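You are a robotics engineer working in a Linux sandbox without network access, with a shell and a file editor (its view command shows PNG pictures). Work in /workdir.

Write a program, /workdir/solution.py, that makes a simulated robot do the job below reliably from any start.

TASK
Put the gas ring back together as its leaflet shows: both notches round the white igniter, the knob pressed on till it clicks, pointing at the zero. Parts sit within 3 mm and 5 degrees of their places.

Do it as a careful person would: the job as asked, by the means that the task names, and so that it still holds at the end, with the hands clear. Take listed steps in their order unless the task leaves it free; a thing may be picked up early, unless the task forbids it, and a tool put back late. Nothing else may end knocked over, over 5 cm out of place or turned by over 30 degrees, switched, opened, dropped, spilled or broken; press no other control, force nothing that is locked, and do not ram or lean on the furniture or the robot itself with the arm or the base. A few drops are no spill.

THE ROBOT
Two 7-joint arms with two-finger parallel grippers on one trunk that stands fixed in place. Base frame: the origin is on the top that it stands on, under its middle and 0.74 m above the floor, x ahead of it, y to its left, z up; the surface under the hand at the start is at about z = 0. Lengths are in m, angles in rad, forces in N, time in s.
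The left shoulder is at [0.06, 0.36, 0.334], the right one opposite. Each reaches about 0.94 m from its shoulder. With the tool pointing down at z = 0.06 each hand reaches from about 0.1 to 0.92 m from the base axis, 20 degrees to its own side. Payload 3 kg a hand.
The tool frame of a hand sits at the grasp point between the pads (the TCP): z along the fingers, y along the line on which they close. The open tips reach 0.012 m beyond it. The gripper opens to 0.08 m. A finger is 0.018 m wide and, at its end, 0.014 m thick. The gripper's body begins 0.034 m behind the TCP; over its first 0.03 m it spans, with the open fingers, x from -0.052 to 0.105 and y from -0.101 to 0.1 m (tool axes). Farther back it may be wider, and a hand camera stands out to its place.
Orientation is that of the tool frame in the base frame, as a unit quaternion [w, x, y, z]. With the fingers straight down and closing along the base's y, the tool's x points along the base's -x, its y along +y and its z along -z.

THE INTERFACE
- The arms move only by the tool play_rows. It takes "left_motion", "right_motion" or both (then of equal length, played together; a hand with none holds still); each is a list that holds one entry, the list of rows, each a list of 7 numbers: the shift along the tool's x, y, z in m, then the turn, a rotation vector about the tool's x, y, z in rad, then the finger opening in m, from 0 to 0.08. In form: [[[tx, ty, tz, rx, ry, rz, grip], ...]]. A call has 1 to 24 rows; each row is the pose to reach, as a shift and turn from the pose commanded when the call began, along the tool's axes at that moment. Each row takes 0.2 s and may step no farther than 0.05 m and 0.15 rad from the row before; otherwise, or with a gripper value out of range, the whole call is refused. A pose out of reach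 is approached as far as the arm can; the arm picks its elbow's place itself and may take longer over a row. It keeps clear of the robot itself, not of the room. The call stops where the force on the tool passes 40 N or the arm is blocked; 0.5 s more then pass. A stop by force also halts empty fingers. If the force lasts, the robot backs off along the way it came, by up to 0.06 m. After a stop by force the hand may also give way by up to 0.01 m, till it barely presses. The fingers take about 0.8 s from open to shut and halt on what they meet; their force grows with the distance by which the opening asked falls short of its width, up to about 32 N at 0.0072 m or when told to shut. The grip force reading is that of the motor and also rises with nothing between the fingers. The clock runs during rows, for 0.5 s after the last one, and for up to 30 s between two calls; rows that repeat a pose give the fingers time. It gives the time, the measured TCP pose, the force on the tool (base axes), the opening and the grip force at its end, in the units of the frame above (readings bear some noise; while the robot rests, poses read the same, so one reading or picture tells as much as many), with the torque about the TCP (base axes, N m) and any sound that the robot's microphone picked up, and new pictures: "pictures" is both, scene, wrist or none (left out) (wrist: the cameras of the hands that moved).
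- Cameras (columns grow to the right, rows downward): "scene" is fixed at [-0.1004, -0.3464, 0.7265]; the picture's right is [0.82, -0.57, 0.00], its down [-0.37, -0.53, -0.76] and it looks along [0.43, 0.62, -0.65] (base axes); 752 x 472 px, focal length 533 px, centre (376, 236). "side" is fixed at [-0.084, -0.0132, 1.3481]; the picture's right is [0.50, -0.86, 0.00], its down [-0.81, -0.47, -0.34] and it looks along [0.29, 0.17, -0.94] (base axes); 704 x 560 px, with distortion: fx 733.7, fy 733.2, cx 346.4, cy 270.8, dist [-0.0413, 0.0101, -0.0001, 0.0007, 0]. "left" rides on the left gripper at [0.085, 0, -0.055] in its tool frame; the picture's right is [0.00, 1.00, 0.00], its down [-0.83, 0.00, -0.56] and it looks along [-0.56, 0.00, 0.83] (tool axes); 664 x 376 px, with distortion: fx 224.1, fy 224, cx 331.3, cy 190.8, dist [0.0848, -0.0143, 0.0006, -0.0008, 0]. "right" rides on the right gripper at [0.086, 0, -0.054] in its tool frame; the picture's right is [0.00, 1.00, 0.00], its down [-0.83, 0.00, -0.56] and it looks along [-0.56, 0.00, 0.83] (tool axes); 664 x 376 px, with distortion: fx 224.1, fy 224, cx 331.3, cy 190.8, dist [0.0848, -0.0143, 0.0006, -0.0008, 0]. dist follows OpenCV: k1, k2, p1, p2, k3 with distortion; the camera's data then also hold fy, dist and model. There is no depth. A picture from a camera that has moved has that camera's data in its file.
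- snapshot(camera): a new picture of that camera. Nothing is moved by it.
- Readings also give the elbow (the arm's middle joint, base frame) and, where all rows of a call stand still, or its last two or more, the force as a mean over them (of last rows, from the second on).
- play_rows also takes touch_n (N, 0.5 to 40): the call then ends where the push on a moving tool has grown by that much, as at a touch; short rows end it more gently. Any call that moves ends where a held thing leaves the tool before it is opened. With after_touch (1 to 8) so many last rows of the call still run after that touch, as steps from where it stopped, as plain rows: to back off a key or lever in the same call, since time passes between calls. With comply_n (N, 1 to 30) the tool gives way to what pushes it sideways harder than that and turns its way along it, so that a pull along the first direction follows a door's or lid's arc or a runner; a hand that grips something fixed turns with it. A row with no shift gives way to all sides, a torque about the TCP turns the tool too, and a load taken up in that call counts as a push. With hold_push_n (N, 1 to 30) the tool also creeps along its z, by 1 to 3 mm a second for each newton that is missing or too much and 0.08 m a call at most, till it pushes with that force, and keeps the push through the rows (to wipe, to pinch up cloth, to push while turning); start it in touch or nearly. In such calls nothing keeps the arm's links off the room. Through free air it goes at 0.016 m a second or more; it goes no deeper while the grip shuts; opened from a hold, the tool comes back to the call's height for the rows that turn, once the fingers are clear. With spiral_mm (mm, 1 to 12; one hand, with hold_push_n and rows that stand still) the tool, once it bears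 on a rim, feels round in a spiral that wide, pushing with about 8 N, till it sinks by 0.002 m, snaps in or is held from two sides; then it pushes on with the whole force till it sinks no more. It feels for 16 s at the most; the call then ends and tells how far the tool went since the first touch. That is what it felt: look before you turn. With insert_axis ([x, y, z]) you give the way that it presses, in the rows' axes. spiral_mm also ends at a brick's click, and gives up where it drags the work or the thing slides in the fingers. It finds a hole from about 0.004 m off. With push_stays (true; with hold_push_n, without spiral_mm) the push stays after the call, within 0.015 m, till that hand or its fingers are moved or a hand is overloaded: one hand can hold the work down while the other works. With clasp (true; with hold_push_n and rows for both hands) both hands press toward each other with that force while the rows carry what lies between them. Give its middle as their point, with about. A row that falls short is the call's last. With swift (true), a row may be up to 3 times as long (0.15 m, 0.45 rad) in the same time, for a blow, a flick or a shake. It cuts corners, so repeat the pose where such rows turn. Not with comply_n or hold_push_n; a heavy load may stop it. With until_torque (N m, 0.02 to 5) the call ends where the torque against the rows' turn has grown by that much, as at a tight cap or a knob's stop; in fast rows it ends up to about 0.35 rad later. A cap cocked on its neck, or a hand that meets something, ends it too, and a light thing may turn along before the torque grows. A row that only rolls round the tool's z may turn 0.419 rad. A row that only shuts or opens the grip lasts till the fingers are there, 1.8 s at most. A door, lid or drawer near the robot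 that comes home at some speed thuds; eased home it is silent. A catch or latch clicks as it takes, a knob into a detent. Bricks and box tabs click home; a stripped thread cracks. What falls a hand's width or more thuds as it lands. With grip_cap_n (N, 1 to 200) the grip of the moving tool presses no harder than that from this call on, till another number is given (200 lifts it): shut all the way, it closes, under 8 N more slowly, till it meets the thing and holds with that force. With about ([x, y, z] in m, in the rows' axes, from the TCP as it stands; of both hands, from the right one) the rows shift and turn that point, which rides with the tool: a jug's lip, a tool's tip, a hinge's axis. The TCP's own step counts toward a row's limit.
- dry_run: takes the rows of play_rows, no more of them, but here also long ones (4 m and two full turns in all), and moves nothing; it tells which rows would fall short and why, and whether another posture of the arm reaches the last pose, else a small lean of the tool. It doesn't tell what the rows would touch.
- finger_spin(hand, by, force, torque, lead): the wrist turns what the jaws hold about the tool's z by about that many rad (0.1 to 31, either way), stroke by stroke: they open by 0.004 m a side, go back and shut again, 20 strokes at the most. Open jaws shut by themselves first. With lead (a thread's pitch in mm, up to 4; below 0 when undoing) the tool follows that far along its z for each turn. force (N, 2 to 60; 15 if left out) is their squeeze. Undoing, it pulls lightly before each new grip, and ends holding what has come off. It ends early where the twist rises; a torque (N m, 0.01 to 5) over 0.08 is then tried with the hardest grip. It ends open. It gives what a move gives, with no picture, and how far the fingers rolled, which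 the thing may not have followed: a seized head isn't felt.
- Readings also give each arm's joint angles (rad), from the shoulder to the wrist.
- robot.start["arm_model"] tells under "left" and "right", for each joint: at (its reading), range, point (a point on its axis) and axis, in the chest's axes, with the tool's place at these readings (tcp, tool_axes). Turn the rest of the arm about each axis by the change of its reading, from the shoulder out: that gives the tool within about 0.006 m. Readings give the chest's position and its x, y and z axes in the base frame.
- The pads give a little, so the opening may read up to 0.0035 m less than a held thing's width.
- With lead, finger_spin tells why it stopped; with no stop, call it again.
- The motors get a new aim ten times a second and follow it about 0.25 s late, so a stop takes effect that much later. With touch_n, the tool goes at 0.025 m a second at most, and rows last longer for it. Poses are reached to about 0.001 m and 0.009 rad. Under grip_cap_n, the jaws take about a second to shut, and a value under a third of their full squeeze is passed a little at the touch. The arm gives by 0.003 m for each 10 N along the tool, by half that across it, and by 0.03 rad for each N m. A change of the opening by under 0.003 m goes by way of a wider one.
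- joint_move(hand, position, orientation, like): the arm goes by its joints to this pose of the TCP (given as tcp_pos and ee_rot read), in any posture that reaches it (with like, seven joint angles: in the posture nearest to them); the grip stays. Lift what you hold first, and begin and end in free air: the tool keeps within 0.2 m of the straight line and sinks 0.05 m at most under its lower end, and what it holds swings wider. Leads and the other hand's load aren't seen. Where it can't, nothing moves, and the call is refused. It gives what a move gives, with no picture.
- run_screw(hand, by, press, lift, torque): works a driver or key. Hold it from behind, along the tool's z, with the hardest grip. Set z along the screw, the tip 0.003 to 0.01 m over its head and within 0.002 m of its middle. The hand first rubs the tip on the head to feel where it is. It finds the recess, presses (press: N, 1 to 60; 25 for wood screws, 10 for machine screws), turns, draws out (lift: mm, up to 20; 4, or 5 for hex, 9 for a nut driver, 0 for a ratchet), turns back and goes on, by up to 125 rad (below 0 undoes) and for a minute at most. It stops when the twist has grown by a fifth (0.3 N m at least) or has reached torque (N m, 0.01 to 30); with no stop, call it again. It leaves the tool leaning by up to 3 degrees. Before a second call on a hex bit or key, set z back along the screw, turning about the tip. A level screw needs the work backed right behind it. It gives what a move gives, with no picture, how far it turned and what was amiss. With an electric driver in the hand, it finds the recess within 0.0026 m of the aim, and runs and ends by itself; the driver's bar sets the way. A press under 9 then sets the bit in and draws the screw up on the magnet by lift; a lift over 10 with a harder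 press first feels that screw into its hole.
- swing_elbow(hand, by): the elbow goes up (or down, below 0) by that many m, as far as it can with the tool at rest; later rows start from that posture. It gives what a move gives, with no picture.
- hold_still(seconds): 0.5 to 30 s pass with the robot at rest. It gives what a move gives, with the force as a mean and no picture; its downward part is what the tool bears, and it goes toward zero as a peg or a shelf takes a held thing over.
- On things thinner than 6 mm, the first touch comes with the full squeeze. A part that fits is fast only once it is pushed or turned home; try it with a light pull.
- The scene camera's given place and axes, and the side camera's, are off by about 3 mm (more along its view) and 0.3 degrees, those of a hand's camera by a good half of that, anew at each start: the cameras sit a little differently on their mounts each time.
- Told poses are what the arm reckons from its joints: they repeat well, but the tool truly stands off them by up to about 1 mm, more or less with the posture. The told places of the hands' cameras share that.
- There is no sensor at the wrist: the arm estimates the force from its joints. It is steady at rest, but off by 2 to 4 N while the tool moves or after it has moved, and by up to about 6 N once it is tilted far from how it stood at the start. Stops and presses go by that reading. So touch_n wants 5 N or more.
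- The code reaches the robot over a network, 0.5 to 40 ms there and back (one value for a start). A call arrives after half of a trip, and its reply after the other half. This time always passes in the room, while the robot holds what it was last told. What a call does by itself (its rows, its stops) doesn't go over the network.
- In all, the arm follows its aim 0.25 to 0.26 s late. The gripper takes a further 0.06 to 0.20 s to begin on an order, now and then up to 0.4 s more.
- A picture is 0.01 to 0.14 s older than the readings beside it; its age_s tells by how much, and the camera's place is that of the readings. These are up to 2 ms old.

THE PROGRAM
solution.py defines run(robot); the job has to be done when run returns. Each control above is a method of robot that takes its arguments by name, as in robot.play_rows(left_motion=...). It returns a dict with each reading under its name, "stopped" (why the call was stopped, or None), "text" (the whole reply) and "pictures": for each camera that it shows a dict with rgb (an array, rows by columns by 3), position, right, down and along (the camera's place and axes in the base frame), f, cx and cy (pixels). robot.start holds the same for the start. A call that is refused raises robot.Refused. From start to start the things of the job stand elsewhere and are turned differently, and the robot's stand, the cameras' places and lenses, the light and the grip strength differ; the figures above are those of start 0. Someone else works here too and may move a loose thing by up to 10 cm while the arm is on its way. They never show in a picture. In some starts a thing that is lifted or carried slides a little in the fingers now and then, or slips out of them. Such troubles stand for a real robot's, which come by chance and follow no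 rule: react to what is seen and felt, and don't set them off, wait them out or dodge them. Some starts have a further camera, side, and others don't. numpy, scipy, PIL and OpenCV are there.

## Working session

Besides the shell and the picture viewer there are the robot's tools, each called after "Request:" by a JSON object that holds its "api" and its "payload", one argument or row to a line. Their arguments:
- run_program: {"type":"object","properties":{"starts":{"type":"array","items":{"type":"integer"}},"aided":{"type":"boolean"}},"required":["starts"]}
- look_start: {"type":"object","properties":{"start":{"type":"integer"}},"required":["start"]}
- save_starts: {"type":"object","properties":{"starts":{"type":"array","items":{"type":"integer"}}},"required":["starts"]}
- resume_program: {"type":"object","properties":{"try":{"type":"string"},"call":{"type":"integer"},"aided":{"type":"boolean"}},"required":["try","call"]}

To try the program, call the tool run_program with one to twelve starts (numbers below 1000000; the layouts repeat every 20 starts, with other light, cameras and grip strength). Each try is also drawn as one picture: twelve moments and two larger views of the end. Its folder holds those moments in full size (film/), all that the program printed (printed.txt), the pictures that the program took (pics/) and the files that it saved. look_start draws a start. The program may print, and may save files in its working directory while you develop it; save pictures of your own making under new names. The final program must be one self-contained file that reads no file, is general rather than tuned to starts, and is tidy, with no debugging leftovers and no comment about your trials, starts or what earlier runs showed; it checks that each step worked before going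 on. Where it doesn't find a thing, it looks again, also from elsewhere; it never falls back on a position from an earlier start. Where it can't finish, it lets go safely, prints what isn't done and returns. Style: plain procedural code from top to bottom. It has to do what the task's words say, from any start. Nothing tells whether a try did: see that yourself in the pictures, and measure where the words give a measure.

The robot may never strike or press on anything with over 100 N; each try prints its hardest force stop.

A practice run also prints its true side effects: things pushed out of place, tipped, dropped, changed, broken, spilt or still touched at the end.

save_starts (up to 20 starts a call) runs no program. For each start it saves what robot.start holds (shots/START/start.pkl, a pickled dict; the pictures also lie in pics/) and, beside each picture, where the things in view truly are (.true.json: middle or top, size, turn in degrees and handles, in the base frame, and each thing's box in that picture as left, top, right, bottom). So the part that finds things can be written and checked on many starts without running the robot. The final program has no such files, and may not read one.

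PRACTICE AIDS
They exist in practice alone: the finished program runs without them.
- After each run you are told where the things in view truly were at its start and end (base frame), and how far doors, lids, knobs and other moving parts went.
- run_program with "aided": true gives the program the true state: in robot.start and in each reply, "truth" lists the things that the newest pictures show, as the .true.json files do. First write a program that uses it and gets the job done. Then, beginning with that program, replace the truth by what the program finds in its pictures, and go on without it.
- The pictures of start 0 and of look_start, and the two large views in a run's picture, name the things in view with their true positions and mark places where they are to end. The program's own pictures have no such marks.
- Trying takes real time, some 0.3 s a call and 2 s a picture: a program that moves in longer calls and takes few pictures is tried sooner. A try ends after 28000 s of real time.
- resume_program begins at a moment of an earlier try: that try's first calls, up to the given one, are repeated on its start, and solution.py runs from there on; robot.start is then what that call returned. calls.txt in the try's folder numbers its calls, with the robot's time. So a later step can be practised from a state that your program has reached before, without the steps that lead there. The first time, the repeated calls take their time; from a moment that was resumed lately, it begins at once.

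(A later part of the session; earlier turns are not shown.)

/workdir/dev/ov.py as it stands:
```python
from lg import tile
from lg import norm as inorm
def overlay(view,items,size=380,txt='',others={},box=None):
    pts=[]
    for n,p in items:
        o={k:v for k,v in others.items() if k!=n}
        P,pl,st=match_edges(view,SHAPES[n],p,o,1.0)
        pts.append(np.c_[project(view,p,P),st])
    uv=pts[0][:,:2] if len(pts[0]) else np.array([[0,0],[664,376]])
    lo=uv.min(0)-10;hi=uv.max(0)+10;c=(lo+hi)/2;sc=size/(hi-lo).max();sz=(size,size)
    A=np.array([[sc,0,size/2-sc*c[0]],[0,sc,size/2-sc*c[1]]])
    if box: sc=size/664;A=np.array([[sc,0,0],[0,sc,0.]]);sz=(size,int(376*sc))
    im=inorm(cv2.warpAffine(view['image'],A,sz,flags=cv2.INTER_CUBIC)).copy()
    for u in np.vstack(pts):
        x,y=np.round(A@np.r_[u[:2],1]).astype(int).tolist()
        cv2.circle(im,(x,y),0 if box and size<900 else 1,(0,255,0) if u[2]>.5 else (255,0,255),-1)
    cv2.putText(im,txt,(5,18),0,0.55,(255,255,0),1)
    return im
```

```bash
cd /workdir && cat src/c_motion.py
```

```text
# ---------------------------------------------------------------- moving

SIDE = {'left': 1, 'right': -1}
SHOULDERS = {hand: np.array([0.06, 0.36 * SIDE[hand], 0.334]) for hand in HANDS}
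BASE_RADIUS, TRUNK_RADIUS = 0.095, 0.065
DOWN = frame(pitch=np.pi)
WRIST = np.array([0, 0, -0.207])
NEAREST, FARTHEST, WIDEST_TWIST = 0.255, 0.80, 160 * DEG
SAFE_HEIGHT, HIGHEST = 0.34, 0.38
OPEN = 0.08
EMPTY_HAND = hand_points(0, OPEN)


def arm_coordinates(hand, tool):
    """The wrist's bearing and distance from the shoulder, the tool's height, its twist from the
    middle of the last joint's range, its pitch and its roll.
    """
    x, y, _ = apply(tool, WRIST) - SHOULDERS[hand]
    yaw, pitch, roll = Rotation.from_matrix((tool @ DOWN)[:3, :3]).as_euler('ZYX')
    bearing = np.arctan2(y, x)
    twist = wrapped(yaw - bearing + SIDE[hand] * 45 * DEG)
    return np.array([bearing, np.hypot(x, y), tool[2, 3], twist, pitch, roll])


def tool_at(hand, coordinates):
    bearing, distance, height, twist, pitch, roll = coordinates
    tool = frame(0, 0, height, twist + bearing - SIDE[hand] * 45 * DEG, pitch, roll) @ DOWN
    wrist = SHOULDERS[hand][:2] + distance * np.array([np.cos(bearing), np.sin(bearing)])
    tool[:2, 3] = wrist - apply(tool, WRIST)[:2]
    return tool


def other_hand(hand):
    return 'right' if hand == 'left' else 'left'


def reach_cost(hand, tool):
    """Grows toward the limits of the arm and is infinite beyond them."""
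    bearing, distance, _, twist, _, _ = arm_coordinates(hand, tool)
    cramped = (distance - NEAREST) / 0.085
    slack = min((FARTHEST - distance) / 0.06, (WIDEST_TWIST - abs(twist)) / (35 * DEG),
                (105 * DEG - abs(bearing)) / (15 * DEG))
    if min(cramped, slack) < 0:
        return np.inf
    return (10 * max(0, 1 - cramped) ** 2 + 3 * max(0, 1 - slack) ** 2
            + 0.1 * abs(twist) + 0.3 * abs(bearing))


def pillar_gap(points, hand):
    """How far points stay from the trunk, the arms' bases and the other arm's wider shoulder."""
    widening = np.interp(points[:, 2], (0.2, 0.27), (0, 0.04))
    gaps = [norm(points[:, :2] - SHOULDERS[arm][:2], axis=1) - BASE_RADIUS - widening * (arm != hand)
            for arm in HANDS]
    return np.min(gaps + [norm(points[:, :2], axis=1) - TRUNK_RADIUS])


def between(start, end, stride):
    """Evenly spaced poses after start, up to end; a turn counts by an arm of 0.3 m."""
    step = step_between(start, end)
    count = 1 + int(max(norm(step[:3]), 0.3 * norm(step[3:])) / stride)
    return [start @ pose_of_step(step * (i + 1) / count) for i in range(count)]


def route(hand, start, end, points, height_map, slopes=(0, 1)):
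    """Tool poses from start to end, round the shoulder and above all that is in the way. With a
    slope of 0 they keep to one height; with 1 they are low wherever they can be.
    """
    first, last = arm_coordinates(hand, start), arm_coordinates(hand, end)
    shares = np.linspace(0, 1, 2 + int(max(abs(last - first) * [30, 50, 0, 8, 8, 8])))
    apart = 0.02 * abs(np.subtract.outer(range(len(shares)), range(len(shares))))
    choices = []
    for bulge, slope in itertools.product((0, 0.05, -0.05, 0.1, -0.1, 0.15), slopes):
        track = first + shares[:, None] * (last - first)
        room = np.clip(track[:, 1] + bulge, NEAREST + 0.075, FARTHEST - 0.03) - track[:, 1]
        track[:, 1] += room * np.sin(np.pi * shares)
        track[:, 2] = 0
        tools = [tool_at(hand, coordinates) for coordinates in track]
        floors = np.array([overlaps(height_map, apply(tool, points)).max() for tool in tools])
        floors = maximum_filter1d(floors + 0.018, 3).clip(min(first[2], last[2]), HIGHEST)
        floors[0], floors[-1] = first[2], last[2]
        tools = list(map(raised, tools, (floors - slope * apart).max(1)))
        tools = between(start, tools[0], 0.04) + tools[1:] + between(tools[-1], end, 0.04)
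        crowding = sum(max(0, 0.01 - pillar_gap(apply(tool, points), hand)) for tool in tools)
        choices.append((floors.max() + 5 * crowding + 0.1 * abs(bulge), [start] + tools))
        if floors.max() <= max(first[2], last[2]) and not crowding:
            break
    return min(choices, key=lambda choice: choice[0])[1]


def row_to(start, tool, opening):
    return [float(value) for value in (*step_between(start, tool), opening)]


def measured_tool(reply, hand):
    w, x, y, z = reply[hand + '_ee_rot']
    tool = frame(*reply[hand + '_tcp_pos'])
    tool[:3, :3] = Rotation.from_quat([x, y, z, w]).as_matrix()
    return tool


def play(world, rows, **options):
    """Play rows for one hand or both; tells whether they all ran.

    Rows count from where a hand was last told to be, which is kept in world['tools'].
    """
    motions = {hand + '_motion': [rows[hand]] for hand in rows}
    reply = world['reply'] = world['robot'].play_rows(**motions, **options)
    ran = not reply['stopped'] and 'out of reach' not in reply['text']
    for hand in rows:
        aim = world['tools'][hand] @ pose_of_step(rows[hand][-1][:6])
        measured = measured_tool(reply, hand)
        there = ran and norm(step_between(aim, measured)[:3]) < 4 * MM
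        world['tools'][hand] = aim if there else measured
    return ran


def move(world, paths, stride=0.04, **options):
    """Take hands through lists of poses of equal length, at most stride metres a row."""
    tracks = {hand: [world['tools'][hand]] for hand in paths}
    for goals in zip(*paths.values()):
        starts = [track[-1] for track in tracks.values()]
        steps = [step_between(start, goal) for start, goal in zip(starts, goals)]
        count = 1 + int(max(max(norm(step[:3]), 0.3 * norm(step[3:])) for step in steps) / stride)
        for track, start, step in zip(tracks.values(), starts, steps):
            track += [start @ pose_of_step(step * (i + 1) / count) for i in range(count)]
    tracks = {hand: track + track[-1:] for hand, track in tracks.items()}
    for i in range(1, max(map(len, tracks.values())), 22):
        rows = {hand: [row_to(track[i - 1], tool, world['openings'][hand])
                       for tool in track[i:i + 22]] for hand, track in tracks.items()}
        if not play(world, rows, **options):
            return False
    return True


def follow(world, hand, path, stride=0.04):
    """Take a hand along a path; if it is held up, it goes back to where the path began."""
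    if move(world, {hand: path}, stride):
        return True
    nearest = np.argmin([norm(step_between(world['tools'][hand], tool)) for tool in path])
    move(world, {hand: path[max(0, nearest - 1)::-1]}, stride)
    return False


def ease(world, hand, tool, stride=4 * MM):
    """Move slowly and stop at a touch; tells whether the hand got there."""
    return move(world, {hand: [tool]}, stride, touch_n=8)


def rise(world, hand, height):
    return move(world, {hand: [raised(world['tools'][hand], height)]}, stride=0.012)


def stay(world, hand, count, **options):
    return play(world, {hand: [[0.0] * 6 + [world['openings'][hand]]] * count}, **options)


def set_fingers(world, hand, opening):
    world['openings'][hand] = float(min(opening, OPEN))
    stay(world, hand, 3)


def look(world, hand):
    """A view from where the hand is. Moves are aimed by sight, so the pose that is kept for the
    hand is drawn toward the one that comes with the picture.
    """
    picture = world['robot'].snapshot(camera=hand)['pictures'][hand]
    view = make_view(world, hand, picture, world['reply'][hand + '_width'])
    tool = world['tools'][hand]
    world['tools'][hand] = tool @ pose_of_step(0.7 * step_between(tool, view['tool']))
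    return view


def can_follow(world, hand, path):
    """Ask the robot whether the hand can go through these poses."""
    rows = [[0.0] * 7]
    for index in np.unique(np.linspace(0, len(path) - 1, 24).round().astype(int)):
        row = row_to(world['tools'][hand], path[index], world['openings'][hand])
        turns = [row[3:6] + laps * 2 * np.pi * unit(np.array(row[3:6])) for laps in (0, -1, 1)]
        row[3:6] = min(turns, key=lambda turn: norm(turn - rows[-1][3:6])).tolist()
        rows.append(row)
    return 'short' not in world['robot'].dry_run(**{hand + '_motion': [rows[1:]]})['text']


def park(world, hand, outward=0.42):
    """Lift a hand out of the way, so far to its own side."""
    side = outward - 0.36
    bearing, distance = SIDE[hand] * np.arctan2(side, 0.3), max(0.38, np.hypot(side, 0.3))
    goal = tool_at(hand, [bearing, distance, SAFE_HEIGHT, 0, 0, 0])
    if norm(step_between(world['tools'][hand], goal)) > 0.02:
        height_map = obstacles(world, None, 10 * MM)
        move(world, {hand: route(hand, world['tools'][hand], goal, EMPTY_HAND, height_map)})


def make_way(world, hand, tools):
    """Park the other hand clear of where this one is going."""
    other = other_hand(hand)
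    outward = max([0.42] + [SIDE[other] * tool[1, 3] + 0.4 for tool in tools])
    _, y, z = world['tools'][other][:3, 3]
    if SIDE[other] * y < outward - 0.03 or z < SAFE_HEIGHT - 0.06:
        park(world, other, outward)


def travel(world, hand, goal):
    """Take an empty hand to a pose above the table; tells whether it got there."""
    make_way(world, hand, [goal])
    path = route(hand, world['tools'][hand], goal, EMPTY_HAND, obstacles(world, None, 10 * MM))
    return can_follow(world, hand, path) and follow(world, hand, path)


def look_round(world, point, count, hands=HANDS, distances=(0.22, 0.28, 0.36)):
    """Views of a point from so many different sides, taken by one of these hands."""
    height_map = obstacles(world, None, 20 * MM)
    choices = []
    for hand, yaw, pitch, distance in itertools.product(hands, range(0, 360, 20), (5, 22), distances):
        tool = (frame(*point, yaw * DEG, pitch * DEG) @ DOWN @ frame(*-CAMERA_MOUNT[:3, 3])
                @ frame(*-distance * CAMERA_MOUNT[:3, 2]))
        cloud = apply(tool, EMPTY_HAND)
        cost = reach_cost(hand, tool) + 5 * distance + pitch / 100
        if (cost < np.inf and tool[2, 3] > 0.14 and overlaps(height_map, cloud).max() < -0.025
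                and pillar_gap(cloud, hand) > 0.02):
            choices.append((cost, hand, yaw, tool))
    views, used = [], []
    for _, hand, yaw, tool in sorted(choices, key=lambda choice: choice[0]):
        if (len(views) < count and all(view['hand'] == hand for view in views)
                and all(abs(wrapped(yaw - other, 360)) > 70 for other in used)):
            world['openings'][hand] = OPEN
            if travel(world, hand, tool):
                views.append(look(world, hand))
                used.append(yaw)
    return views
```

```bash
cd /workdir && cat src/d_job.py; cat dev/hooks.py; cat dev/build.sh; cat dev/sub.py
```

```text
# ---------------------------------------------------------------- finding the things

FOUND = 0.45


def look_with_both(world, x, sides, z, pitch):
    paths = {hand: [frame(x, y, z, pitch=pitch * DEG) @ DOWN] for hand, y in zip(HANDS, sides)}
    move(world, paths)
    return [look(world, hand) for hand in HANDS]


def sweep_table(world):
    """Views of the whole table from both hands, in two rows along it."""
    middle = world['poses']['stove'][1, 3]
    views = []
    for x, z, pitch, order in ((0.48, 0.33, 15, 1), (0.32, 0.31, 34, -1)):
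        for shift in (0, 0.12, 0.24)[::order]:
            sides = middle + 0.08 + shift, min(middle - 0.4, -0.02) + shift
            views += look_with_both(world, x, sides, z, pitch)
    return views


def survey(world):
    """Find the stove, set the cameras right by it, map the room and find the parts."""
    move(world, {hand: [frame(*world['tools'][hand][:2, 3], 0.36) @ DOWN] for hand in HANDS})
    views = []
    for sides in ((0.32, -0.16), (0.6, 0.1), (0.0, -0.5)):
        views += look_with_both(world, 0.4, sides, 0.36, 30)
        stove, quality = detect('stove', views, (0.0, -0.7), (0.8, 0.8), {})
        if quality > FOUND:
            break
    else:
        return False
    world['poses']['stove'] = stove
    views += sweep_table(world)
    stove, _ = fit('stove', views, stove, STANDING, {}, calibrate=True)
    world['room'] = map_room(views, stove)
    middle = apply(stove, np.array([0, -0.03, 0.06]))
    close = [view for hand in HANDS for view in look_round(world, middle, 3, [hand])]
    stove, _ = fit('stove', views + close, stove, STANDING, {}, calibrate=True)
    world['poses']['stove'] = stove
    world['room'] = map_room(views, stove)
    low, high = (-0.05, stove[1, 3] - 0.6), (0.75, stove[1, 3] + 0.55)
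    for name in ('support', 'pan', 'star', 'cap', 'crown', 'collar', 'knob'):
        pose, quality = detect(name, views, low, high, world['poses'])
        if quality > 0.3:
            world['poses'][name] = pose
    world['on table'] = dict(world['poses'])
    return True


def search(world, name, near):
    """Look for a part round a point, and then all along the table."""
    world['poses'].pop(name, None)
    middle = world['poses']['stove'][1, 3]
    spots = [np.array([x, middle + y]) for y in (-0.25, 0.25, 0, -0.45, 0.45) for x in (0.22, 0.45)]
    for spot in [near[:2]] + sorted(spots, key=lambda spot: norm(spot - near[:2])):
        views = look_round(world, (*spot, 0.02), 3, distances=(0.3, 0.38))
        if not views:
            continue
        pose, quality = detect(name, views, spot - 0.28, spot + 0.28, world['poses'])
        if quality > FOUND + 0.1:
            world['poses'][name] = world['on table'][name] = pose
            return True
    return False


def sight_stove(world, views):
    """Set the stove, and what is on it, where these close views show it."""
    others = others_than(world, 'stove')
    pose, quality = fit('stove', views, world['on table']['stove'], KNOWN, others)
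    if quality > 0.35:
        change = pose @ inv(world['poses']['stove'])
        for thing in ['stove'] + world['done']:
            world['poses'][thing] = change @ world['poses'][thing]
    return quality > 0.35


# ---------------------------------------------------------------- planning

# The leaflet's steps, in mm. seat: the part's place on the stove (y, z). entry: how far above
# it the part first comes near something. drop: how far above its seat it may be let go, already
# guided, where the hand has no room to go lower.
STEPS = {
    'pan': dict(seat=(0, 58), entry=25, drop=0),
    'crown': dict(seat=(0, 64.1), entry=10, drop=0),
    'cap': dict(seat=(0, 79.1), entry=7.5, drop=6),
    'support': dict(seat=(0, 58), entry=6, drop=0),
    'star': dict(seat=(0, 100.1), entry=8.5, drop=0),
    'collar': dict(seat=(-119, 58.3), entry=7, drop=18),
    'knob': dict(seat=(-119, 66.4), entry=14, drop=0),
}

# Where the fingers may hold each part: the hand's turns in degrees; in mm the spots ahead of and
# beside the part's middle, the fingertips' height and the part's width; the cost of such a grip.
ALL_ROUND, SQUARE, DIAGONAL = range(0, 360, 15), range(0, 360, 90), range(45, 360, 90)
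MIDDLE = ((0, 0),)
GRIPS = {
    'pan': [(ALL_ROUND, ((0, 61.2), (0, -61.2)), 4.4, 2.5, 0)],
    'crown': [(ALL_ROUND, MIDDLE, 6, 57, 0)],
    'cap': [(ALL_ROUND, MIDDLE, 4, 57.5, 0)],
    'support': [(SQUARE, ((46, 0), (-46, 0)), 37, 6, 0)],
    'star': [(DIAGONAL, MIDDLE, 2, 48, 0), (SQUARE, ((36, 0), (-36, 0)), 2, 13.5, 5)],
    'collar': [(ALL_ROUND, MIDDLE, 1.4, 39.5, 0)],
    'knob': [(ALL_ROUND, MIDDLE, 4.5, 35.5, 0), (ALL_ROUND, MIDDLE, 11, 35.5, 3)],
}
PITCHES = (0, 10, 20, 28, 36, 43, -10, -20)
PICK_SLACK, RELEASE_SLACK = 18 * MM, 12 * MM
HOVER, LIFT = 0.06, 0.04
AWKWARD = 12


def seat_of(world, name):
    """Where a part is to end. The star goes where the support really sits."""
    y, z = np.array(STEPS[name]['seat']) * MM
    if name == 'star':
        return world['poses']['support'] @ frame(z=z - STEPS['support']['seat'][1] * MM)
    return world['poses']['stove'] @ frame(0, y, z)


@functools.lru_cache
def grasps(name):
    """The ways to hold a part, with the tool's pose in the part's frame. Grasps of one kind
    can't be told apart, since the part is symmetric.
    """
    found = []
    for turns, spots, tip, width, cost in GRIPS[name]:
        for turn, spot, pitch in itertools.product(turns, spots, PITCHES):
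            lean = np.sin(pitch * DEG)
            height = tip + (9 - 8 * abs(lean)) * abs(lean)
            tips = frame(yaw=turn * DEG) @ frame(*np.array([*spot, height]) * MM, 0, pitch * DEG)
            found.append({'tool': tips @ DOWN @ frame(8 * MM * lean, 0, -12 * MM),
                          'kind': (spot, pitch, tip, turn if len(SHAPES[name]['marks']) else None),
                          'width': width * MM, 'cost': cost / 2 + max(pitch / 20, -pitch / 10)})
    return found


def rate_grasps(world, name, pose, seated=False):
    """Each hand's usable grasps of a part at this pose, as {(hand, kind): [(cost, grasp)]}."""
    maps = [obstacles(world, name, margin * MM) for margin in (0, 2.5, 7.5, 17.5)]
    slack, leeway = (RELEASE_SLACK, STEPS[name]['drop'] * MM) if seated else (PICK_SLACK, 0)
    rated = {}
    for grasp in grasps(name):
        tool = pose @ grasp['tool']
        points = hand_points(grasp['width'], grasp['width'] + slack)
        cloud, upper = apply(tool, points), points[:, 2] < -0.01
        bare, close, near, far = (overlaps(height_map, cloud) for height_map in maps)
        if bare.max() > leeway or cloud[upper, 2].min() < 3 * MM:
            continue
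        drop = np.clip(close.max(), 0, leeway)
        cost = (grasp['cost'] + 300 * drop + 10 * (close.max() > drop)
                + 3 * ((near + 3 * MM * upper).max() > drop) + ((far + 8 * MM * upper).max() > drop))
        if seated:
            cost += 6 * tool[:2, 0] @ (world['poses']['stove'][:2, 3] - pose[:2, 3])
        for hand in HANDS:
            gap = pillar_gap(cloud, hand)
            total = cost + reach_cost(hand, tool) + 300 * max(0, 0.01 - gap)
            total += 5 * count_near(world['mishaps'], hand, tool, 0.35)
            if total < np.inf and gap > -0.025:
                rated.setdefault((hand, grasp['kind']), []).append((total, grasp))
    return rated


def count_near(marked, hand, tool, angle):
    """How many of the marked (hand, tool pose) pairs differ from this one by under that angle."""
    return sum(hand == other and norm(step_between(pose, tool) * [8, 8, 8, 1, 1, 1]) < angle
               for other, pose in marked)


def pair_grasps(name, picks, places, target, extra=0.0):
    """Plans that serve both ends, the cheapest first. Their turn is that of the symmetric part
    on its target.
    """
    plans = [{'name': name, 'hand': hand, 'grasp': grasp['tool'], 'width': grasp['width'],
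              'target': target, 'turn': final['tool'] @ inv(grasp['tool']),
              'cost': first + second + extra}
             for (hand, kind), choices in picks.items() for first, grasp in choices
             for second, final in places.get((hand, kind), [])]
    return sorted(plans, key=lambda plan: plan['cost'])


def free_spots(world, name):
    """Poses for laying a part down: just beside where it is, or where a larger one lay."""
    shape = SHAPES[name]
    spots = [world['on table'][other][:2, 3] for other in world['done'] + [name]
             if other in world['on table'] and SHAPES[other]['radius'] >= shape['radius']]
    spots += [world['poses'][name][:2, 3] + 0.035 * np.array([np.cos(a), np.sin(a)])
              for a in np.arange(0, 360, 45) * DEG]
    poses = [frame(*spot, 0, yaw) for spot in spots
             for yaw in np.arange(0, max(shape['symmetry'] - DEG, DEG), 45 * DEG)]
    height_map = obstacles(world, name, 10 * MM)
    return [pose for pose in poses if overlaps(height_map, apply(pose, shape['cover'])).max() < -0.5
            and pillar_gap(apply(pose, shape['cover']), None) > 0.01]


def least_cost(rated):
    return min((cost for choices in rated.values() for cost, _ in choices), default=np.inf)


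def detours(world, name, picks, places):
    """Plans that lay a part down where it can be taken with a better grasp or the other hand."""
    good_enough = least_cost(picks) + least_cost(places) + 6
    plans = []
    for spot in free_spots(world, name):
        if good_enough == np.inf or sum(plan['cost'] < good_enough for plan in plans) > 2:
            break
        there = rate_grasps(world, name, spot)
        for onward in pair_grasps(name, there, places, None)[:1]:
            plans += pair_grasps(name, picks, there, spot, onward['cost'] + 2)
    return plans


def loaded_route(world, plan, held, start, end):
    """A low route for the hand with the part held at this pose in the tool frame."""
    part = apply(held, SHAPES[plan['name']]['edges'][:, :3])
    return route(plan['hand'], start, end, np.vstack([hand_points(plan['width']), part]),
                 obstacles(world, plan['name'], 10 * MM), slopes=(1,))


def first_workable(world, name, plans):
    """The first of the plans that the arm can follow from here to the end."""
    height_map = obstacles(world, name, 10 * MM)
    failed = []
    for plan in plans:
        hand, grasp = plan['hand'], plan['grasp']
        start, end = world['poses'][name] @ grasp, plan['target'] @ plan['turn'] @ grasp
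        if count_near(failed, hand, start, 0.13) or count_near(failed, hand, end, 0.13):
            continue
        make_way(world, hand, [start, end])
        path = route(hand, world['tools'][hand], raised(start, HOVER), EMPTY_HAND, height_map)
        if not can_follow(world, hand, path + [start]):
            failed.append((hand, start))
            continue
        path += loaded_route(world, plan, inv(grasp), raised(start, LIFT), raised(end, LIFT))
        if can_follow(world, hand, path + [end]):
            return plan
        failed.append((hand, end))
    return None


def plan_step(world, name):
    """A plan that takes a part to its seat or, where that is awkward, to a better place first."""
    seat = seat_of(world, name)
    picks = rate_grasps(world, name, world['poses'][name])
    places = rate_grasps(world, name, seat, seated=True)
    plans = pair_grasps(name, picks, places, seat)
    plan = first_workable(world, name, [plan for plan in plans if plan['cost'] < AWKWARD])
    if plan is None:
        plans += detours(world, name, picks, places)
        plan = first_workable(world, name, sorted(plans, key=lambda plan: plan['cost']))
    return plan


# ---------------------------------------------------------------- picking and placing

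# Where a part that doesn't go in is tried next, in mm along and across the camera's view.
NUDGES = ((0, 0), (0, 0), (1, 0), (-1, 0), (0, 1), (0, -1))


def shift_between(name, first, second):
    """How far the points of a thing move between two poses."""
    points = SHAPES[name]['edges'][:, :3]
    return apply(second, points) - apply(first, points)


def is_holding(world, plan):
    width = world['reply'][plan['hand'] + '_width']
    return max(0.6 * MM, plan['width'] - 6 * MM) < width < plan['width'] + 4 * MM


def close_in(world, plan):
    """Bring the open fingers round a part in stages, looking at each. Returns the part's pose,
    or None if it isn't where it was thought to be or the hand met something.
    """
    name, hand, grasp = plan['name'], plan['hand'], plan['grasp']
    planned = guess = world['poses'][name]
    others = others_than(world, name)
    views = []
    for height in (0.028, 0.0, None):
        views.append(look(world, hand))
        pose, quality = fit(name, views[-1:], guess, LYING, others)
        if quality < 0.35:
            del world['poses'][name]
            return None
        turned, lead = turn_to_marks(name, views, pose, others)
        change = step_between(guess, turned if lead > 0.3 else pose)
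        guess = world['poses'][name] = guess @ pose_of_step(change * [1, 1, 0, 0, 0, 1])
        pose, _ = fit(name, views, guess, LYING, others)
        if abs(shift_between(name, planned, pose)).max() > 0.01:
            return None
        if height is not None and not ease(world, hand, raised(pose @ grasp, height)):
            if world['tools'][hand][2, 3] > (pose @ grasp)[2, 3] + 2.5 * MM:
                world['mishaps'].append((hand, pose @ grasp))
                return None
    return pose


def pick(world, plan):
    """Grip a part and note its pose in the tool frame as plan['held']; tells whether that worked."""
    name, hand = plan['name'], plan['hand']
    tool = world['poses'][name] @ plan['grasp']
    world['openings'][hand] = plan['width'] + PICK_SLACK
    if not travel(world, hand, raised(tool, HOVER)):
        world['mishaps'].append((hand, tool))
        return False
    pose = close_in(world, plan)
    if pose is not None:
        set_fingers(world, hand, 0)
        view = look(world, hand)
        others = others_than(world, name)
        pose, quality = fit(name, [view], pose, GRIPPED, others, inv(pose) @ view['tool'])
        if is_holding(world, plan) and quality > 0.3:
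            plan['held'] = plan['gripped'] = inv(view['tool']) @ pose
            return True
        world['mishaps'].append((hand, tool))
        set_fingers(world, hand, plan['width'] + PICK_SLACK)
    rise(world, hand, 0.06)
    return False


def carry(world, plan, pose):
    """Lift the held part and take it to this pose; tells whether it arrived in the fingers."""
    hand, held = plan['hand'], plan['held']
    rise(world, hand, LIFT)
    path = loaded_route(world, plan, held, world['tools'][hand], pose @ inv(held))
    return is_holding(world, plan) and follow(world, hand, path, 0.03) and is_holding(world, plan)


def sight_load(world, plan, view):
    """See how the part now sits in the fingers; tells whether it is still there."""
    name, gripped = plan['name'], plan['gripped']
    others, guess = others_than(world, name), view['tool'] @ gripped
    steady, steady_quality = fit(name, [view], guess, FIRM, others, inv(gripped))
    slid, slid_quality = recognise(name, [view], guess, SLID, others, inv(gripped))
    if not is_holding(world, plan) or max(slid_quality, steady_quality) < 0.25:
        return False
    plan['held'] = inv(view['tool']) @ steady
    turned = len(SHAPES[name]['marks']) and abs(step_between(steady, slid)[5]) > 4 * DEG
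    if slid_quality > steady_quality + (0 if turned else 0.07):
        plan['held'] = plan['gripped'] = inv(view['tool']) @ slid
    view['load'] = {name: view['tool'] @ plan['held']}
    return True


def watch(world, plan, views):
    """Add a view of the held part over the stove to the list; tells whether both were seen."""
    views.append(look(world, plan['hand']))
    recent = views[:2] + views[2:][-2:]
    world['poses'].pop(plan['name'], None)
    if not sight_load(world, plan, views[-1]) or not sight_stove(world, recent):
        return False
    if plan['name'] == 'star':
        world['poses']['support'], _ = fit('support', recent, seat_of(world, 'support'), KNOWN,
                                           others_than(world, 'support'))
    world['poses'].update(views[-1]['load'])
    return True


def goal_of(world, plan):
    return seat_of(world, plan['name']) @ plan['turn']


def release_height(world, plan):
    """How far above its seat the part is when the hand has no more room to go down."""
    points = hand_points(plan['width'], plan['width'] + RELEASE_SLACK)
    cloud = apply(goal_of(world, plan) @ inv(plan['held']), points)
    depth = overlaps(obstacles(world, plan['name'], 2.5 * MM), cloud).max()
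    return np.clip(depth, 0, STEPS[plan['name']]['drop'] * MM)


def line_up(world, plan, views, heights):
    """Bring the held part to these heights in mm over where it enters its seat, correcting by
    sight, and stay at the last till it is well over it. Tells whether it was seen all the way.
    """
    name = plan['name']
    for height in heights + heights[-1:] * 3:
        lift = max(STEPS[name]['entry'] * MM, release_height(world, plan)) + height * MM
        ease(world, plan['hand'], raised(goal_of(world, plan), lift) @ inv(plan['held']))
        if not watch(world, plan, views):
            return False
        miss = shift_between(name, raised(goal_of(world, plan), lift), world['poses'][name])
        if height == heights[-1] and abs(miss).max() < 1.2 * MM:
            break
    return True


def press_knob(world, hand):
    """Press the knob on, a little harder each time; tells whether it clicked."""
    heard = world['reply']['text']
    for _ in range(3):
        if 'snap' not in heard:
            ease(world, hand, raised(world['tools'][hand], -3 * MM), stride=0.6 * MM)
            heard = world['reply']['text']
    return 'snap' in heard


def lower(world, plan, nudge):
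    """Lower the lined-up part by touch; tells whether it is home."""
    name, hand, held = plan['name'], plan['hand'], plan['held']
    goal, stop = goal_of(world, plan), release_height(world, plan)
    tool = goal @ inv(held)
    tool[:2, 3] += tool[:2, :2] @ nudge * MM
    heights = max(stop, STEPS[name]['entry'] * MM) + 1.5 * MM, stop or -0.5 * MM
    move(world, {hand: [raised(tool, height) for height in heights]}, stride=2 * MM, touch_n=8)
    view = look(world, hand)
    pose, quality = fit(name, [view], view['tool'] @ held, SEATED, others_than(world, name))
    gap = shift_between(name, goal, pose)[:, 2].max() - stop
    if name == 'knob':
        return gap < 7 * MM and press_knob(world, hand)
    return quality > 0.25 and gap < 3.2 * MM


def place(world, plan):
    """Take the held part to its seat; tells whether it got home."""
    views = []
    over = raised(goal_of(world, plan), STEPS[plan['name']]['entry'] * MM + LIFT)
    if not carry(world, plan, over) or not watch(world, plan, views):
        return False
    for attempt, nudge in enumerate(NUDGES):
        if not line_up(world, plan, views, (8, 3) if attempt else (20, 10, 5, 3)):
            return False
        if lower(world, plan, nudge):
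            return True
        rise(world, plan['hand'], 8 * MM)
    return False


def let_go(world, plan):
    """Open the fingers and draw back; returns two views from the way up."""
    hand = plan['hand']
    set_fingers(world, hand, plan['width'] + RELEASE_SLACK)
    views = []
    for height in (0.035, 0.05):
        rise(world, hand, height)
        world['openings'][hand] = OPEN
        views.append(look(world, hand))
    return views


def lay_down(world, plan, pose):
    """Put the held part down on the table at this pose; tells whether it got there."""
    if not carry(world, plan, raised(pose, LIFT)):
        return False
    sight_load(world, plan, look(world, plan['hand']))
    ease(world, plan['hand'], raised(pose, -0.5 * MM) @ inv(plan['held']))
    let_go(world, plan)
    world['poses'][plan['name']] = world['on table'][plan['name']] = pose
    return True


def is_seated(world, name, views):
    """Whether these views show the part on its seat. Its pose is kept if they show it near by."""
    world['poses'][name] = seat_of(world, name)
    sight_stove(world, views)
    seat, others = seat_of(world, name), others_than(world, name)
    locate = recognise if name == 'knob' else fit
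    world['poses'][name], quality = locate(name, views, seat, SEATED, others)
    miss = step_between(seat, world['poses'][name])
    if quality < FOUND:
        del world['poses'][name]
        return False
    turn = miss[3:] if SHAPES[name]['symmetry'] else miss[3:5]
    return norm(miss[:3]) < 2.6 * MM and norm(turn) < 4 * DEG


def fit_part(world, name):
    """Do one step of the leaflet, trying again where it goes wrong; tells whether it is done."""
    world['mishaps'] = []
    near = world['poses']['stove'][:3, 3]
    for _ in range(10):
        if name not in world['poses'] and not search(world, name, near):
            return False
        near = world['poses'][name][:3, 3]
        plan = plan_step(world, name)
        if plan is None:
            return False
        if not pick(world, plan):
            continue
        if plan['target'][2, 3] == 0:
            if lay_down(world, plan, plan['target'] @ plan['turn']):
                continue
        elif place(world, plan):
            near = seat_of(world, name)[:3, 3]
            if (is_seated(world, name, let_go(world, plan))
                    or is_seated(world, name, look_round(world, near, 3))):
                return True
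            continue
        world['mishaps'].append((plan['hand'], plan['target'] @ plan['turn'] @ plan['grasp']))
        if not is_holding(world, plan) or not lay_down(world, plan, world['on table'][name]):
            near = world['tools'][plan['hand']][:3, 3]
            world['poses'].pop(name, None)
    return False


def run(robot):
    world = {'robot': robot, 'reply': robot.start, 'poses': {}, 'done': [],
             'tools': {hand: measured_tool(robot.start, hand) for hand in HANDS},
             'openings': dict.fromkeys(HANDS, OPEN), 'mounts': dict.fromkeys(HANDS, CAMERA_MOUNT)}
    if not survey(world):
        print('The gas ring was not found; nothing is done.')
        return
    for name in STEPS:
        if not fit_part(world, name):
            break
        world['done'].append(name)
    for hand in sorted(HANDS, key=lambda hand: world['tools'][hand][2, 3]):
        park(world, hand)
    missing = [name for name in STEPS if name not in world['done']]
    print('Not fitted: ' + ', '.join(missing) if missing else 'The gas ring is back together.')


# ================= dev hooks
import pickle as _pk, sys as _sys, time as _time, traceback as _tb
_NM={'stove':'gas ring','pan':'drip pan','crown':'burner crown','cap':'burner cap','support':'pan support','star':'coffee pot star','collar':'knob collar','knob':'gas knob'}
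_D={'views':[],'fits':[],'log':[],'name':'stove','w':None,'plans':[]}
def _log(*a):
    w=_D['w'];_D['log'].append('%5.0f '%(w['reply']['clock'] if w and 'reply' in w else 0)+' '.join(str(x) for x in a))
def _p6(p):
    e=Rotation.from_matrix(p[:3,:3]).as_euler('ZYX')/DEG
    return '(%.1f %.1f %.1f|%.1f %.1f %.1f)'%(*(p[:3,3]/MM),*e)
def _s6(a,b): return '[%.2f %.2f %.2f|%.2f %.2f %.2f]'%tuple(step_between(a,b)/SPREAD_UNITS)
class _Spy:
    def __init__(s,r): s.r=r;s.start=r.start;s.Refused=r.Refused;s.n=0
    def __getattr__(s,k):
        f=getattr(s.r,k)
        def g(**kw):
            r=f(**kw);s.n+=1
            if k=='snapshot':
                _D.update({'ring':t['centre'] for t in r.get('truth',[]) if t['name']=='gas ring'})
                _D['truth']=[t for t in r.get('truth',[]) if t['name']==_NM[_D['name']]]
            elif k=='dry_run':
                if 'short' in r['text']: _log('DRY',r['text'][:330])
            else:
                ex=[l for l in r['text'].split('\n') if l and 'joints allow' not in l and 'stops so far' not in l and not l.startswith(('clock','left_','right_','chest'))]
                h='left' if 'left_motion' in kw or kw.get('hand')=='left' else 'right'
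                if ex or r['stopped']: _log('CALL',s.n,k,h,r[h+'_ft_force'],r[h+'_width'],' | '.join(ex)[:400])
            return r
        return g
def _wrap(fn,after):
    f=globals()[fn]
    def g(*a,**k):
        r=f(*a,**k);after(r,*a,**k);return r
    globals()[fn]=g
def _a_look(v,w,h):
    _D['w']=w;v['id']=len(_D['views']);v['truth']=_D.get('truth');v['call']=w['robot'].n
    _D['views'].append(v)
def _tr(v): return ' '.join('T(%s y%s t%s z%s)'%(t['centre'][:2],t['yaw'],t['tilt'],t['foot_top_z'][0]) for t in v.get('truth') or [])
def _a_fit(r,name,views,pose,spread,others,axes=None,calibrate=False):
    who=_sys._getframe(2).f_code.co_name
    if who in ('recognise','<genexpr>','<listcomp>'): return
    _D['fits'].append((who,name,[v['id'] for v in views],pose,r[0],r[1],dict(others)))
    _log('  f%d'%(len(_D['fits'])-1),who,name,'v%d/%d'%(views[-1]['id'],len(views)),'q%.2f'%r[1],_s6(pose,r[0]),_p6(r[0]) if who in('pick','close_in','survey') else '',_tr(views[-1]) if who in('pick','close_in') else '')
    if calibrate: _log('MOUNT',*[_s6(CAMERA_MOUNT,views[0]['mounts'][h]) for h in HANDS])
def _a_rec(r,name,views,pose,spread,others,*a):
    who=_sys._getframe(2).f_code.co_name
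    if who=='detect': return
    _D['fits'].append((who,name,[v['id'] for v in views],pose,r[0],r[1],dict(others)))
    _log('  f%d'%(len(_D['fits'])-1),who,name,'v%d/%d'%(views[-1]['id'],len(views)),'q%.2f'%r[1],_s6(pose,r[0]),_tr(views[-1]))
def _a_detect(r,name,views,low,high,others,*a,**k):
    if r[0] is not None: _D['fits'].append(('detect',name,[v['id'] for v in best_views(name,views,r[0],others,3)],r[0],r[0],r[1],dict(others)))
    _log('  f%d'%(len(_D['fits'])-1),'detect',name,'q%.2f'%r[1],_p6(r[0]) if r[0] is not None else None)
def _a_plan(r,w,name,*a):
    if r is None: return _log('PLAN',name,None)
    h,g,goal=r['hand'],r['grasp'],r['target']@r['turn'];f=lambda t:'r%.3f tw%.0f yaw%.0f'%(arm_coordinates(h,t)[1],arm_coordinates(h,t)[3]/DEG,np.arctan2(-t[1,0],-t[0,0])/DEG)
    _log('PLAN',name,h,'call',w['robot'].n,'pitch %.0f'%(arm_coordinates(h,goal@g)[4]/DEG+.3),f(w['poses'][name]@g),'->',f(goal@g),'cost %.1f'%r['cost'],_p6(goal),'w%.0f'%(r['width']/MM))
def _a_watch(r,w,plan,views):
    name=plan['name']
    if not r: return _log(' WATCH lost',w['reply'][plan['hand']+'_width'])
    e='';t=_D['views'][-1].get('truth')
    if t and 'ring' in _D:
        rel=apply(inv(w['poses']['stove'])@w['poses'][name],np.array([0,0,SHAPES[name]['top']/2]))
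        tr=np.array(t[0]['centre'])-[_D['ring'][0]+.016,_D['ring'][1],0]
        e='ERR %.1f %.1f %.1f y%.0f t%.0f'%(*((rel-[-tr[1],tr[0],tr[2]])/MM),t[0]['yaw'],t[0]['tilt'])
    old=plan.get('_held');plan['_held']=plan['held'];d=abs(shift_between(name,old,plan['held'])).max()
    _log(' watch',name,'c%d'%w['robot'].n,_p6(inv(goal_of(w,plan))@w['poses'][name]),'SLIDE '+_s6(np.eye(4),plan['held']@inv(old)) if d>1.5*MM else '',e)
def _a_pick(r,w,p):
    p['_held']=p.get('held');h=p['hand']
    _log('PICK',p['name'],_s6(p['grasp'],inv(p['held'])) if r else None,w['reply'][h+'_width'],w['reply'][h+'_gripper_force'])
_wrap('look',_a_look);_wrap('fit',_a_fit);_wrap('recognise',_a_rec);_wrap('detect',_a_detect);_wrap('plan_step',_a_plan);_wrap('watch',_a_watch);_wrap('pick',_a_pick)
_wrap('lower',lambda r,w,p,*a:_log('LOWER',p['name'],bool(r),_tr(_D['views'][-1])))
_wrap('carry',lambda r,w,p,*a:r or _log('CARRYFAIL',_p6(w['tools'][p['hand']])[:18],w['reply'][p['hand']+'_width']))
_wrap('lay_down',lambda r,w,p,*a:_log('LAID',r))
_wrap('search',lambda r,w,n,*a:_log('SEARCH',n,r,_tr(_D['views'][-1])))
_wrap('is_seated',lambda r,w,n,*a:_log('LETGO',n,bool(r),_p6(inv(seat_of(w,n))@w['poses'][n]) if n in w['poses'] else None))
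_fp=fit_part
def fit_part(w,name):
    _D['name']=name;r=_fp(w,name);_log('DONE',name,r);return r
_run=run
def run(robot):
    t=_time.process_time()
    try: _run(_Spy(robot))
    except Exception: _log('EXC',_tb.format_exc());print('EXC')
    finally:
        _log('END cpu %.0f'%(_time.process_time()-t))
        open('log.txt','w').write('\n'.join(_D['log'])+'\n')
        w=_D['w'] or {}
        _pk.dump({'views':[{k:x for k,x in dict(v,image=v['image'].astype(np.float16)).items() if k not in('mounts','open')} for v in _D['views']],'fits':_D['fits'],'mounts':w.get('mounts'),'room':w.get('room'),'poses':w.get('poses')},open('dev.pkl','wb'))
#!/bin/bash
cd /workdir
if [ "$1" = final ]; then cat src/[a-d]_*.py > solution.py; else cat src/[a-d]_*.py dev/hooks.py $1 > solution.py; fi
python -c "import runpy;runpy.run_path('solution.py')" && wc -l solution.py
A,B,C,D=['/workdir/src/'+n for n in('a_geometry.py','b_vision.py','c_motion.py','d_job.py')];H='/workdir/dev/hooks.py'
def sub(f,a,b):
    s=open(f).read();assert s.count(a)==1,(f,a,s.count(a));open(f,'w').write(s.replace(a,b))
def func(f,name,text):
    import re
    s=open(f).read();m=re.search(r'^def '+name+r'\(.*?(?=^\n\n\S|\Z)',s,re.S|re.M);assert m,name
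    open(f,'w').write(s[:m.start()]+(text.strip('\n')+'\n' if text else '')+s[m.end()+(0 if text else 2):])
```

```bash
cd /workdir && ls runs | tail -20; ls runs/016*| head -30; cat dev/sum.py; cat dev/show.py; grep -h "left the tool" runs/0*/*/log.txt runs/0*/log.txt 2>/dev/null | cut -c1-330 | head -30
```

```text
011_start5
012_start0
013_start1
013_start10
013_start12
013_start4
013_start6
013_start7
013_start8
013_start9
014_start1
015_start1
016_start10
016_start12
016_start15
016_start4
016_start6
016_start7
016_start8
016_start9
runs/016_start10:
calls.txt
dev.pkl
film
film.png
log.txt
pics
printed.txt
solution.py

runs/016_start12:
calls.txt
dev.pkl
film
film.png
log.txt
pics
printed.txt
solution.py

runs/016_start15:
calls.txt
dev.pkl
film
film.png
log.txt
pics
printed.txt
solution.py

import sys,glob,re
for d in sorted(glob.glob(f'/workdir/runs/{int(sys.argv[1]):03d}_start*'),key=lambda d:int(d.split('start')[1])):
    if len(sys.argv)>2 and d.split('start')[1] not in sys.argv[2:]: continue
    print('=====',d.split('/')[-1]);cur='';last='';n=0
    for l in open(d+'/log.txt'):
        t=l[6:].strip();w=t.split()
        if not w: continue
        if w[0]=='PLAN': cur+=' |'+(f" {w[2][0].upper()} c{w[4]} p{w[6]} {w[13]} ${w[15]}" if len(w)>5 else t)+(' RELAY' if ' 0.0|' in t else '');n=0
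        elif w[0]=='watch':
            n+=1;last=t[t.index('ERR')+4:] if 'ERR' in t else ''
            if 'SLIDE' in t: cur+=' '+re.search(r'SLIDE \[.*?\]',t).group(0)
        elif w[0]=='LOWER': cur+=f' n{n} e({last})'+('' if w[2]=='True' else ' NOTHOME');n=0
        elif w[0]=='LETGO': cur+=' go'+' '.join(w[3:])+q+('' if w[2]=='True' else ' BAD')
        elif w[0]=='DONE':
            if w[2]!='True' or re.search('NO|SL|SE|BAD|RELAY|CARRY|WATCH| D\\d|<\\d+ [^st]|thud',cur) or len(sys.argv)>2: print(w[1],cur,'' if w[2]=='True' else 'FAILED')
            cur=''
        elif w[0]=='PICK': cur+=' NOPICK' if w[2]=='None' else ''
        elif w[0]=='CALL':
            k=[x for x in ('left the tool','snap','pop','thud','as much as was asked','out of reach','blocked') if x in t]
            cur+=' <'+w[1]+' '+(','.join(k).replace('as much as was asked','touch') or t[20:200])+'>'
        elif w[0]=='DRY': cur+=' D'+re.search(r'\(row (\d+)',t).group(1)+('A' if 'other arm' in t else 'B' if 'body' in t else 'S' if 'stretch' in t else 'J')
        elif re.match(r'f\d+',w[0]):
            q=' '+w[4] if w[1]!='detect' else ''
            if w[1]=='detect': cur+=f' {w[2][:3]}{w[3][2:]}'
        elif w[0]=='MOUNT': pass
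        elif w[0]=='END': print(cur,l.strip())
        else: cur+=' '+t[:200]
# show.py run start size fit[:box] ...
import sys,glob,pickle
sys.path.insert(0,'/workdir/dev')
exec(''.join(open(f).read() for f in sorted(glob.glob('/workdir/src/[a-d]_*.py')))+open('/workdir/dev/ov.py').read())
def loadrun(run,s):
    D=pickle.load(open(f'/workdir/runs/{int(run):03d}_start{s}/dev.pkl','rb'))
    for v in D['views']: v['image']=v['image'].astype(np.float32);v['mounts']=D['mounts'];v.setdefault('load',{});v.setdefault('grain',np.median(abs(np.diff(v['image'],axis=1))))
    return D
if __name__=='__main__':
    D=loadrun(sys.argv[1],sys.argv[2]);size=int(sys.argv[3]);ims=[]
    for a in sys.argv[4:]:
        if a[0]=='v':
            im=inorm(cv2.resize(D['views'][int(a[1:])]['image'],None,fx=size/664,fy=size/664,interpolation=cv2.INTER_CUBIC)).copy();cv2.putText(im,a,(5,18),0,0.55,(255,255,0),1);ims.append(im);continue
        who,n,ids,p0,p,q,o=D['fits'][int(a.rstrip('b'))]
        ims.append(overlay(D['views'][ids[0 if who=='detect' else -1]],[(n,p)],size,f'{a} {who} {q:.2f}',o,a.endswith('b')))
    tile(ims,min(len(ims),2000//size),'a')
  163 CALL 102 play_rows right [1.8, -2.6, -1.0] 0.0 right joints allow a turn about the tool's z of: [0.524, -5.76] | stopped in row 5 (right hand): the held thing left the tool; the commanded pose is now the measured one
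  244 CALL 158 play_rows left [1.2, 0.6, -2.7] 0.0 stopped in row 8 (left hand): the held thing left the tool; the commanded pose is now the measured one
  145 CALL 87 play_rows left [-0.4, -0.9, -2.2] 0.0 stopped in row 5 (left hand): the held thing left the tool; the commanded pose is now the measured one
  437 CALL 313 play_rows right [0.0, 0.0, 0.5] 0.0 heard: thud | stopped in row 13 (right hand): the held thing left the tool; the commanded pose is now the measured one
  494 CALL 340 play_rows right [-1.1, 0.1, -0.2] 0.0 heard: thud | stopped in row 20 (right hand): the held thing left the tool; the commanded pose is now the measured one
  258 CALL 178 play_rows right [0.0, 0.9, -0.6] 0.0 stopped in row 8 (right hand): the held thing left the tool; the commanded pose is now the measured one
  429 CALL 300 play_rows right [0.1, 1.1, 0.7] 0.0 stopped in row 22 (right hand): the held thing left the tool; the commanded pose is now the measured one
  152 CALL 91 play_rows left [-0.3, 0.8, 0.2] 0.0 stopped in row 16 (left hand): the held thing left the tool; the commanded pose is now the measured one
  124 CALL 76 play_rows left [-2.0, -0.9, 0.0] 0.0 stopped in row 19 (left hand): the held thing left the tool; the commanded pose is now the measured one
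  167 CALL 102 play_rows left [-0.3, 2.0, 0.3] 0.0 stopped in row 1 (left hand): the held thing left the tool; the commanded pose is now the measured one
  293 CALL 169 play_rows right [-0.2, -0.3, -1.2] 0.0 stopped in row 5 (right hand): the held thing left the tool; the commanded pose is now the measured one
  374 CALL 226 play_rows left [-1.2, 0.0, 0.0] 0.0 stopped in row 19 (left hand): the held thing left the tool; the commanded pose is now the measured one
```

```bash
cd /workdir && for f in runs/0*/log.txt; do grep -n -B2 -A7 "left the tool" $f | grep -v "close_in" | sed "s/right joints allow[^|]*|//; s/; the commanded pose is now the measured one//" | cut -c1-200 | sed "s|^|$(echo $f | cut -d/ -f2 | sed 's/_start/s/') |" | grep -E "PICK|CALL|CARRY|SEARCH"; done | head -80
```

```text
008s3 114-  163 PICK crown [0.65 -0.29 -0.48|0.21 -0.63 0.06] 0.0572 27.6
008s3 115:  163 CALL 102 play_rows right [1.8, -2.6, -1.0] 0.0  stopped in row 5 (right hand): the held thing left the tool
008s3 116-  166 CALL 103 play_rows right [1.8, -1.3, -1.5] 0.0 right joints allow a turn about the tool's z of: [1.396, -4.189]
008s3 117-  171 CALL 104 play_rows right [1.0, -2.3, -1.7] 0.0 right joints allow a turn about the tool's z of: [3.84, -3.84]
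008s3 118-  175 CALL 106 play_rows left [0.8, -0.2, -0.7] 0.0796 left joints allow a turn about the tool's z of: [3.665, -4.014]
008s3 119-  180 CALL 107 play_rows left [0.5, 0.0, 0.2] 0.0796 left joints allow a turn about the tool's z of: [3.491, -3.665]
008s3 120-  182 CALL 110 play_rows left [0.4, 0.3, 0.1] 0.0796 left joints allow a turn about the tool's z of: [1.571, -4.363]
008s3 121-  186 CALL 113 play_rows left [0.7, -0.6, -0.6] 0.0796 left joints allow a turn about the tool's z of: [4.712, -2.443]
008s3 122-  191 CALL 114 play_rows left [-0.3, 0.7, -0.9] 0.0796 left joints allow a turn about the tool's z of: [5.061, -2.094]
011s0 130-  242 PICK support [-0.80 -0.32 -0.69|-0.25 -0.18 -0.01] 0.0059 31.7
011s0 131:  244 CALL 158 play_rows left [1.2, 0.6, -2.7] 0.0 stopped in row 8 (left hand): the held thing left the tool
011s0 132-  247 CARRYFAIL (272.7 497.7 155.8 0.0
011s0 134-  264 SEARCH support True T([0.242, 0.492] y3.0 t0 z0.0)
011s11 57-  145 PICK crown [0.46 -0.31 0.30|-0.02 -0.21 0.11] 0.0574 25.1
011s11 58:  145 CALL 87 play_rows left [-0.4, -0.9, -2.2] 0.0 stopped in row 5 (left hand): the held thing left the tool
011s11 59-  147 CARRYFAIL (466.5 618.4 58.5| 0.0
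011s11 61-  161 SEARCH crown True T([0.447, 0.634] y-75.0 t0 z0.0)
011s2 293-  436 PICK knob [0.66 0.24 0.14|-0.20 -0.29 -1.23] 0.0353 28.0
011s2 294:  437 CALL 313 play_rows right [0.0, 0.0, 0.5] 0.0 heard: thud | stopped in row 13 (right hand): the held thing left the tool
011s2 295-  443 CARRYFAIL (608.4 -344.0 145. 0.0
011s2 297-  456 SEARCH knob True T([0.566, -0.255] y-83.0 t0 z0.0)
011s2 306-  487 PICK knob [0.37 0.42 -0.20|0.35 -0.07 -0.70] 0.035 27.6
011s2 307:  494 CALL 340 play_rows right [-1.1, 0.1, -0.2] 0.0 heard: thud | stopped in row 20 (right hand): the held thing left the tool
011s2 308-  506 CARRYFAIL (564.7 -261.5 175. 0.0
016s15 133-  256 PICK support [-0.39 0.07 0.12|0.05 0.03 0.07] 0.0058 43.9
016s15 134:  258 CALL 178 play_rows right [0.0, 0.9, -0.6] 0.0 stopped in row 8 (right hand): the held thing left the tool
016s15 135-  262 CARRYFAIL (256.8 74.6 88.5|- 0.0
016s15 137-  294 SEARCH support True T([0.265, 0.119] y83.0 t0 z0.0)
016s15 258-  428 PICK knob [0.96 0.11 -0.01|-0.46 -0.09 1.58] 0.0348 44.2
016s15 259:  429 CALL 300 play_rows right [0.1, 1.1, 0.7] 0.0 stopped in row 22 (right hand): the held thing left the tool
016s15 260-  439 CARRYFAIL (542.6 -408.9 58.1 0.0
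016s15 262-  457 SEARCH knob True T([0.295, -0.265] y-27.0 t180 z0.0)
016s8 33-  151 PICK pan [0.37 -0.25 -0.05|0.03 0.08 2.47] 0.0023 40.8
016s8 34:  152 CALL 91 play_rows left [-0.3, 0.8, 0.2] 0.0 stopped in row 16 (left hand): the held thing left the tool
016s8 35-  159 CARRYFAIL (255.6 107.8 56.6| 0.0
016s8 41-  292 SEARCH pan True T([0.28, 0.13] y-82.0 t6 z-0.002)
016s9 29-  122 PICK pan [0.05 -0.18 0.05|-0.23 -0.18 1.96] 0.0015 29.8
016s9 30:  124 CALL 76 play_rows left [-2.0, -0.9, 0.0] 0.0 stopped in row 19 (left hand): the held thing left the tool
016s9 31-  132 CARRYFAIL (291.8 -246.8 55.9 0.0
016s9 33-  149 SEARCH pan True T([0.277, -0.263] y109.0 t0 z0.0)
016s9 42-  166 PICK pan [-0.64 -0.85 -0.38|0.10 0.33 1.64] 0.003 29.5
016s9 43-  167 CARRYFAIL (324.6 -302.2 56.4 0.0
016s9 44:  167 CALL 102 play_rows left [-0.3, 2.0, 0.3] 0.0 stopped in row 1 (left hand): the held thing left the tool
016s9 47-  200 SEARCH pan True T([0.282, -0.267] y109.0 t0 z0.0)
016s9 91-  293 PICK crown [0.01 -0.25 0.32|0.19 -0.32 0.09] 0.0573 29.8
016s9 92:  293 CALL 169 play_rows right [-0.2, -0.3, -1.2] 0.0 stopped in row 5 (right hand): the held thing left the tool
016s9 93-  296 CARRYFAIL (411.5 125.0 61.0| 0.0
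016s9 95-  326 SEARCH crown True T([0.412, 0.124] y-30.0 t0 z0.0)
016s9 139-  373 PICK cap [0.24 -0.48 0.05|-0.05 -0.00 -0.05] 0.0566 29.4
016s9 140:  374 CALL 226 play_rows left [-1.2, 0.0, 0.0] 0.0 stopped in row 19 (left hand): the held thing left the tool
016s9 141-  383 CARRYFAIL (443.1 265.6 55.9| 0.0
```

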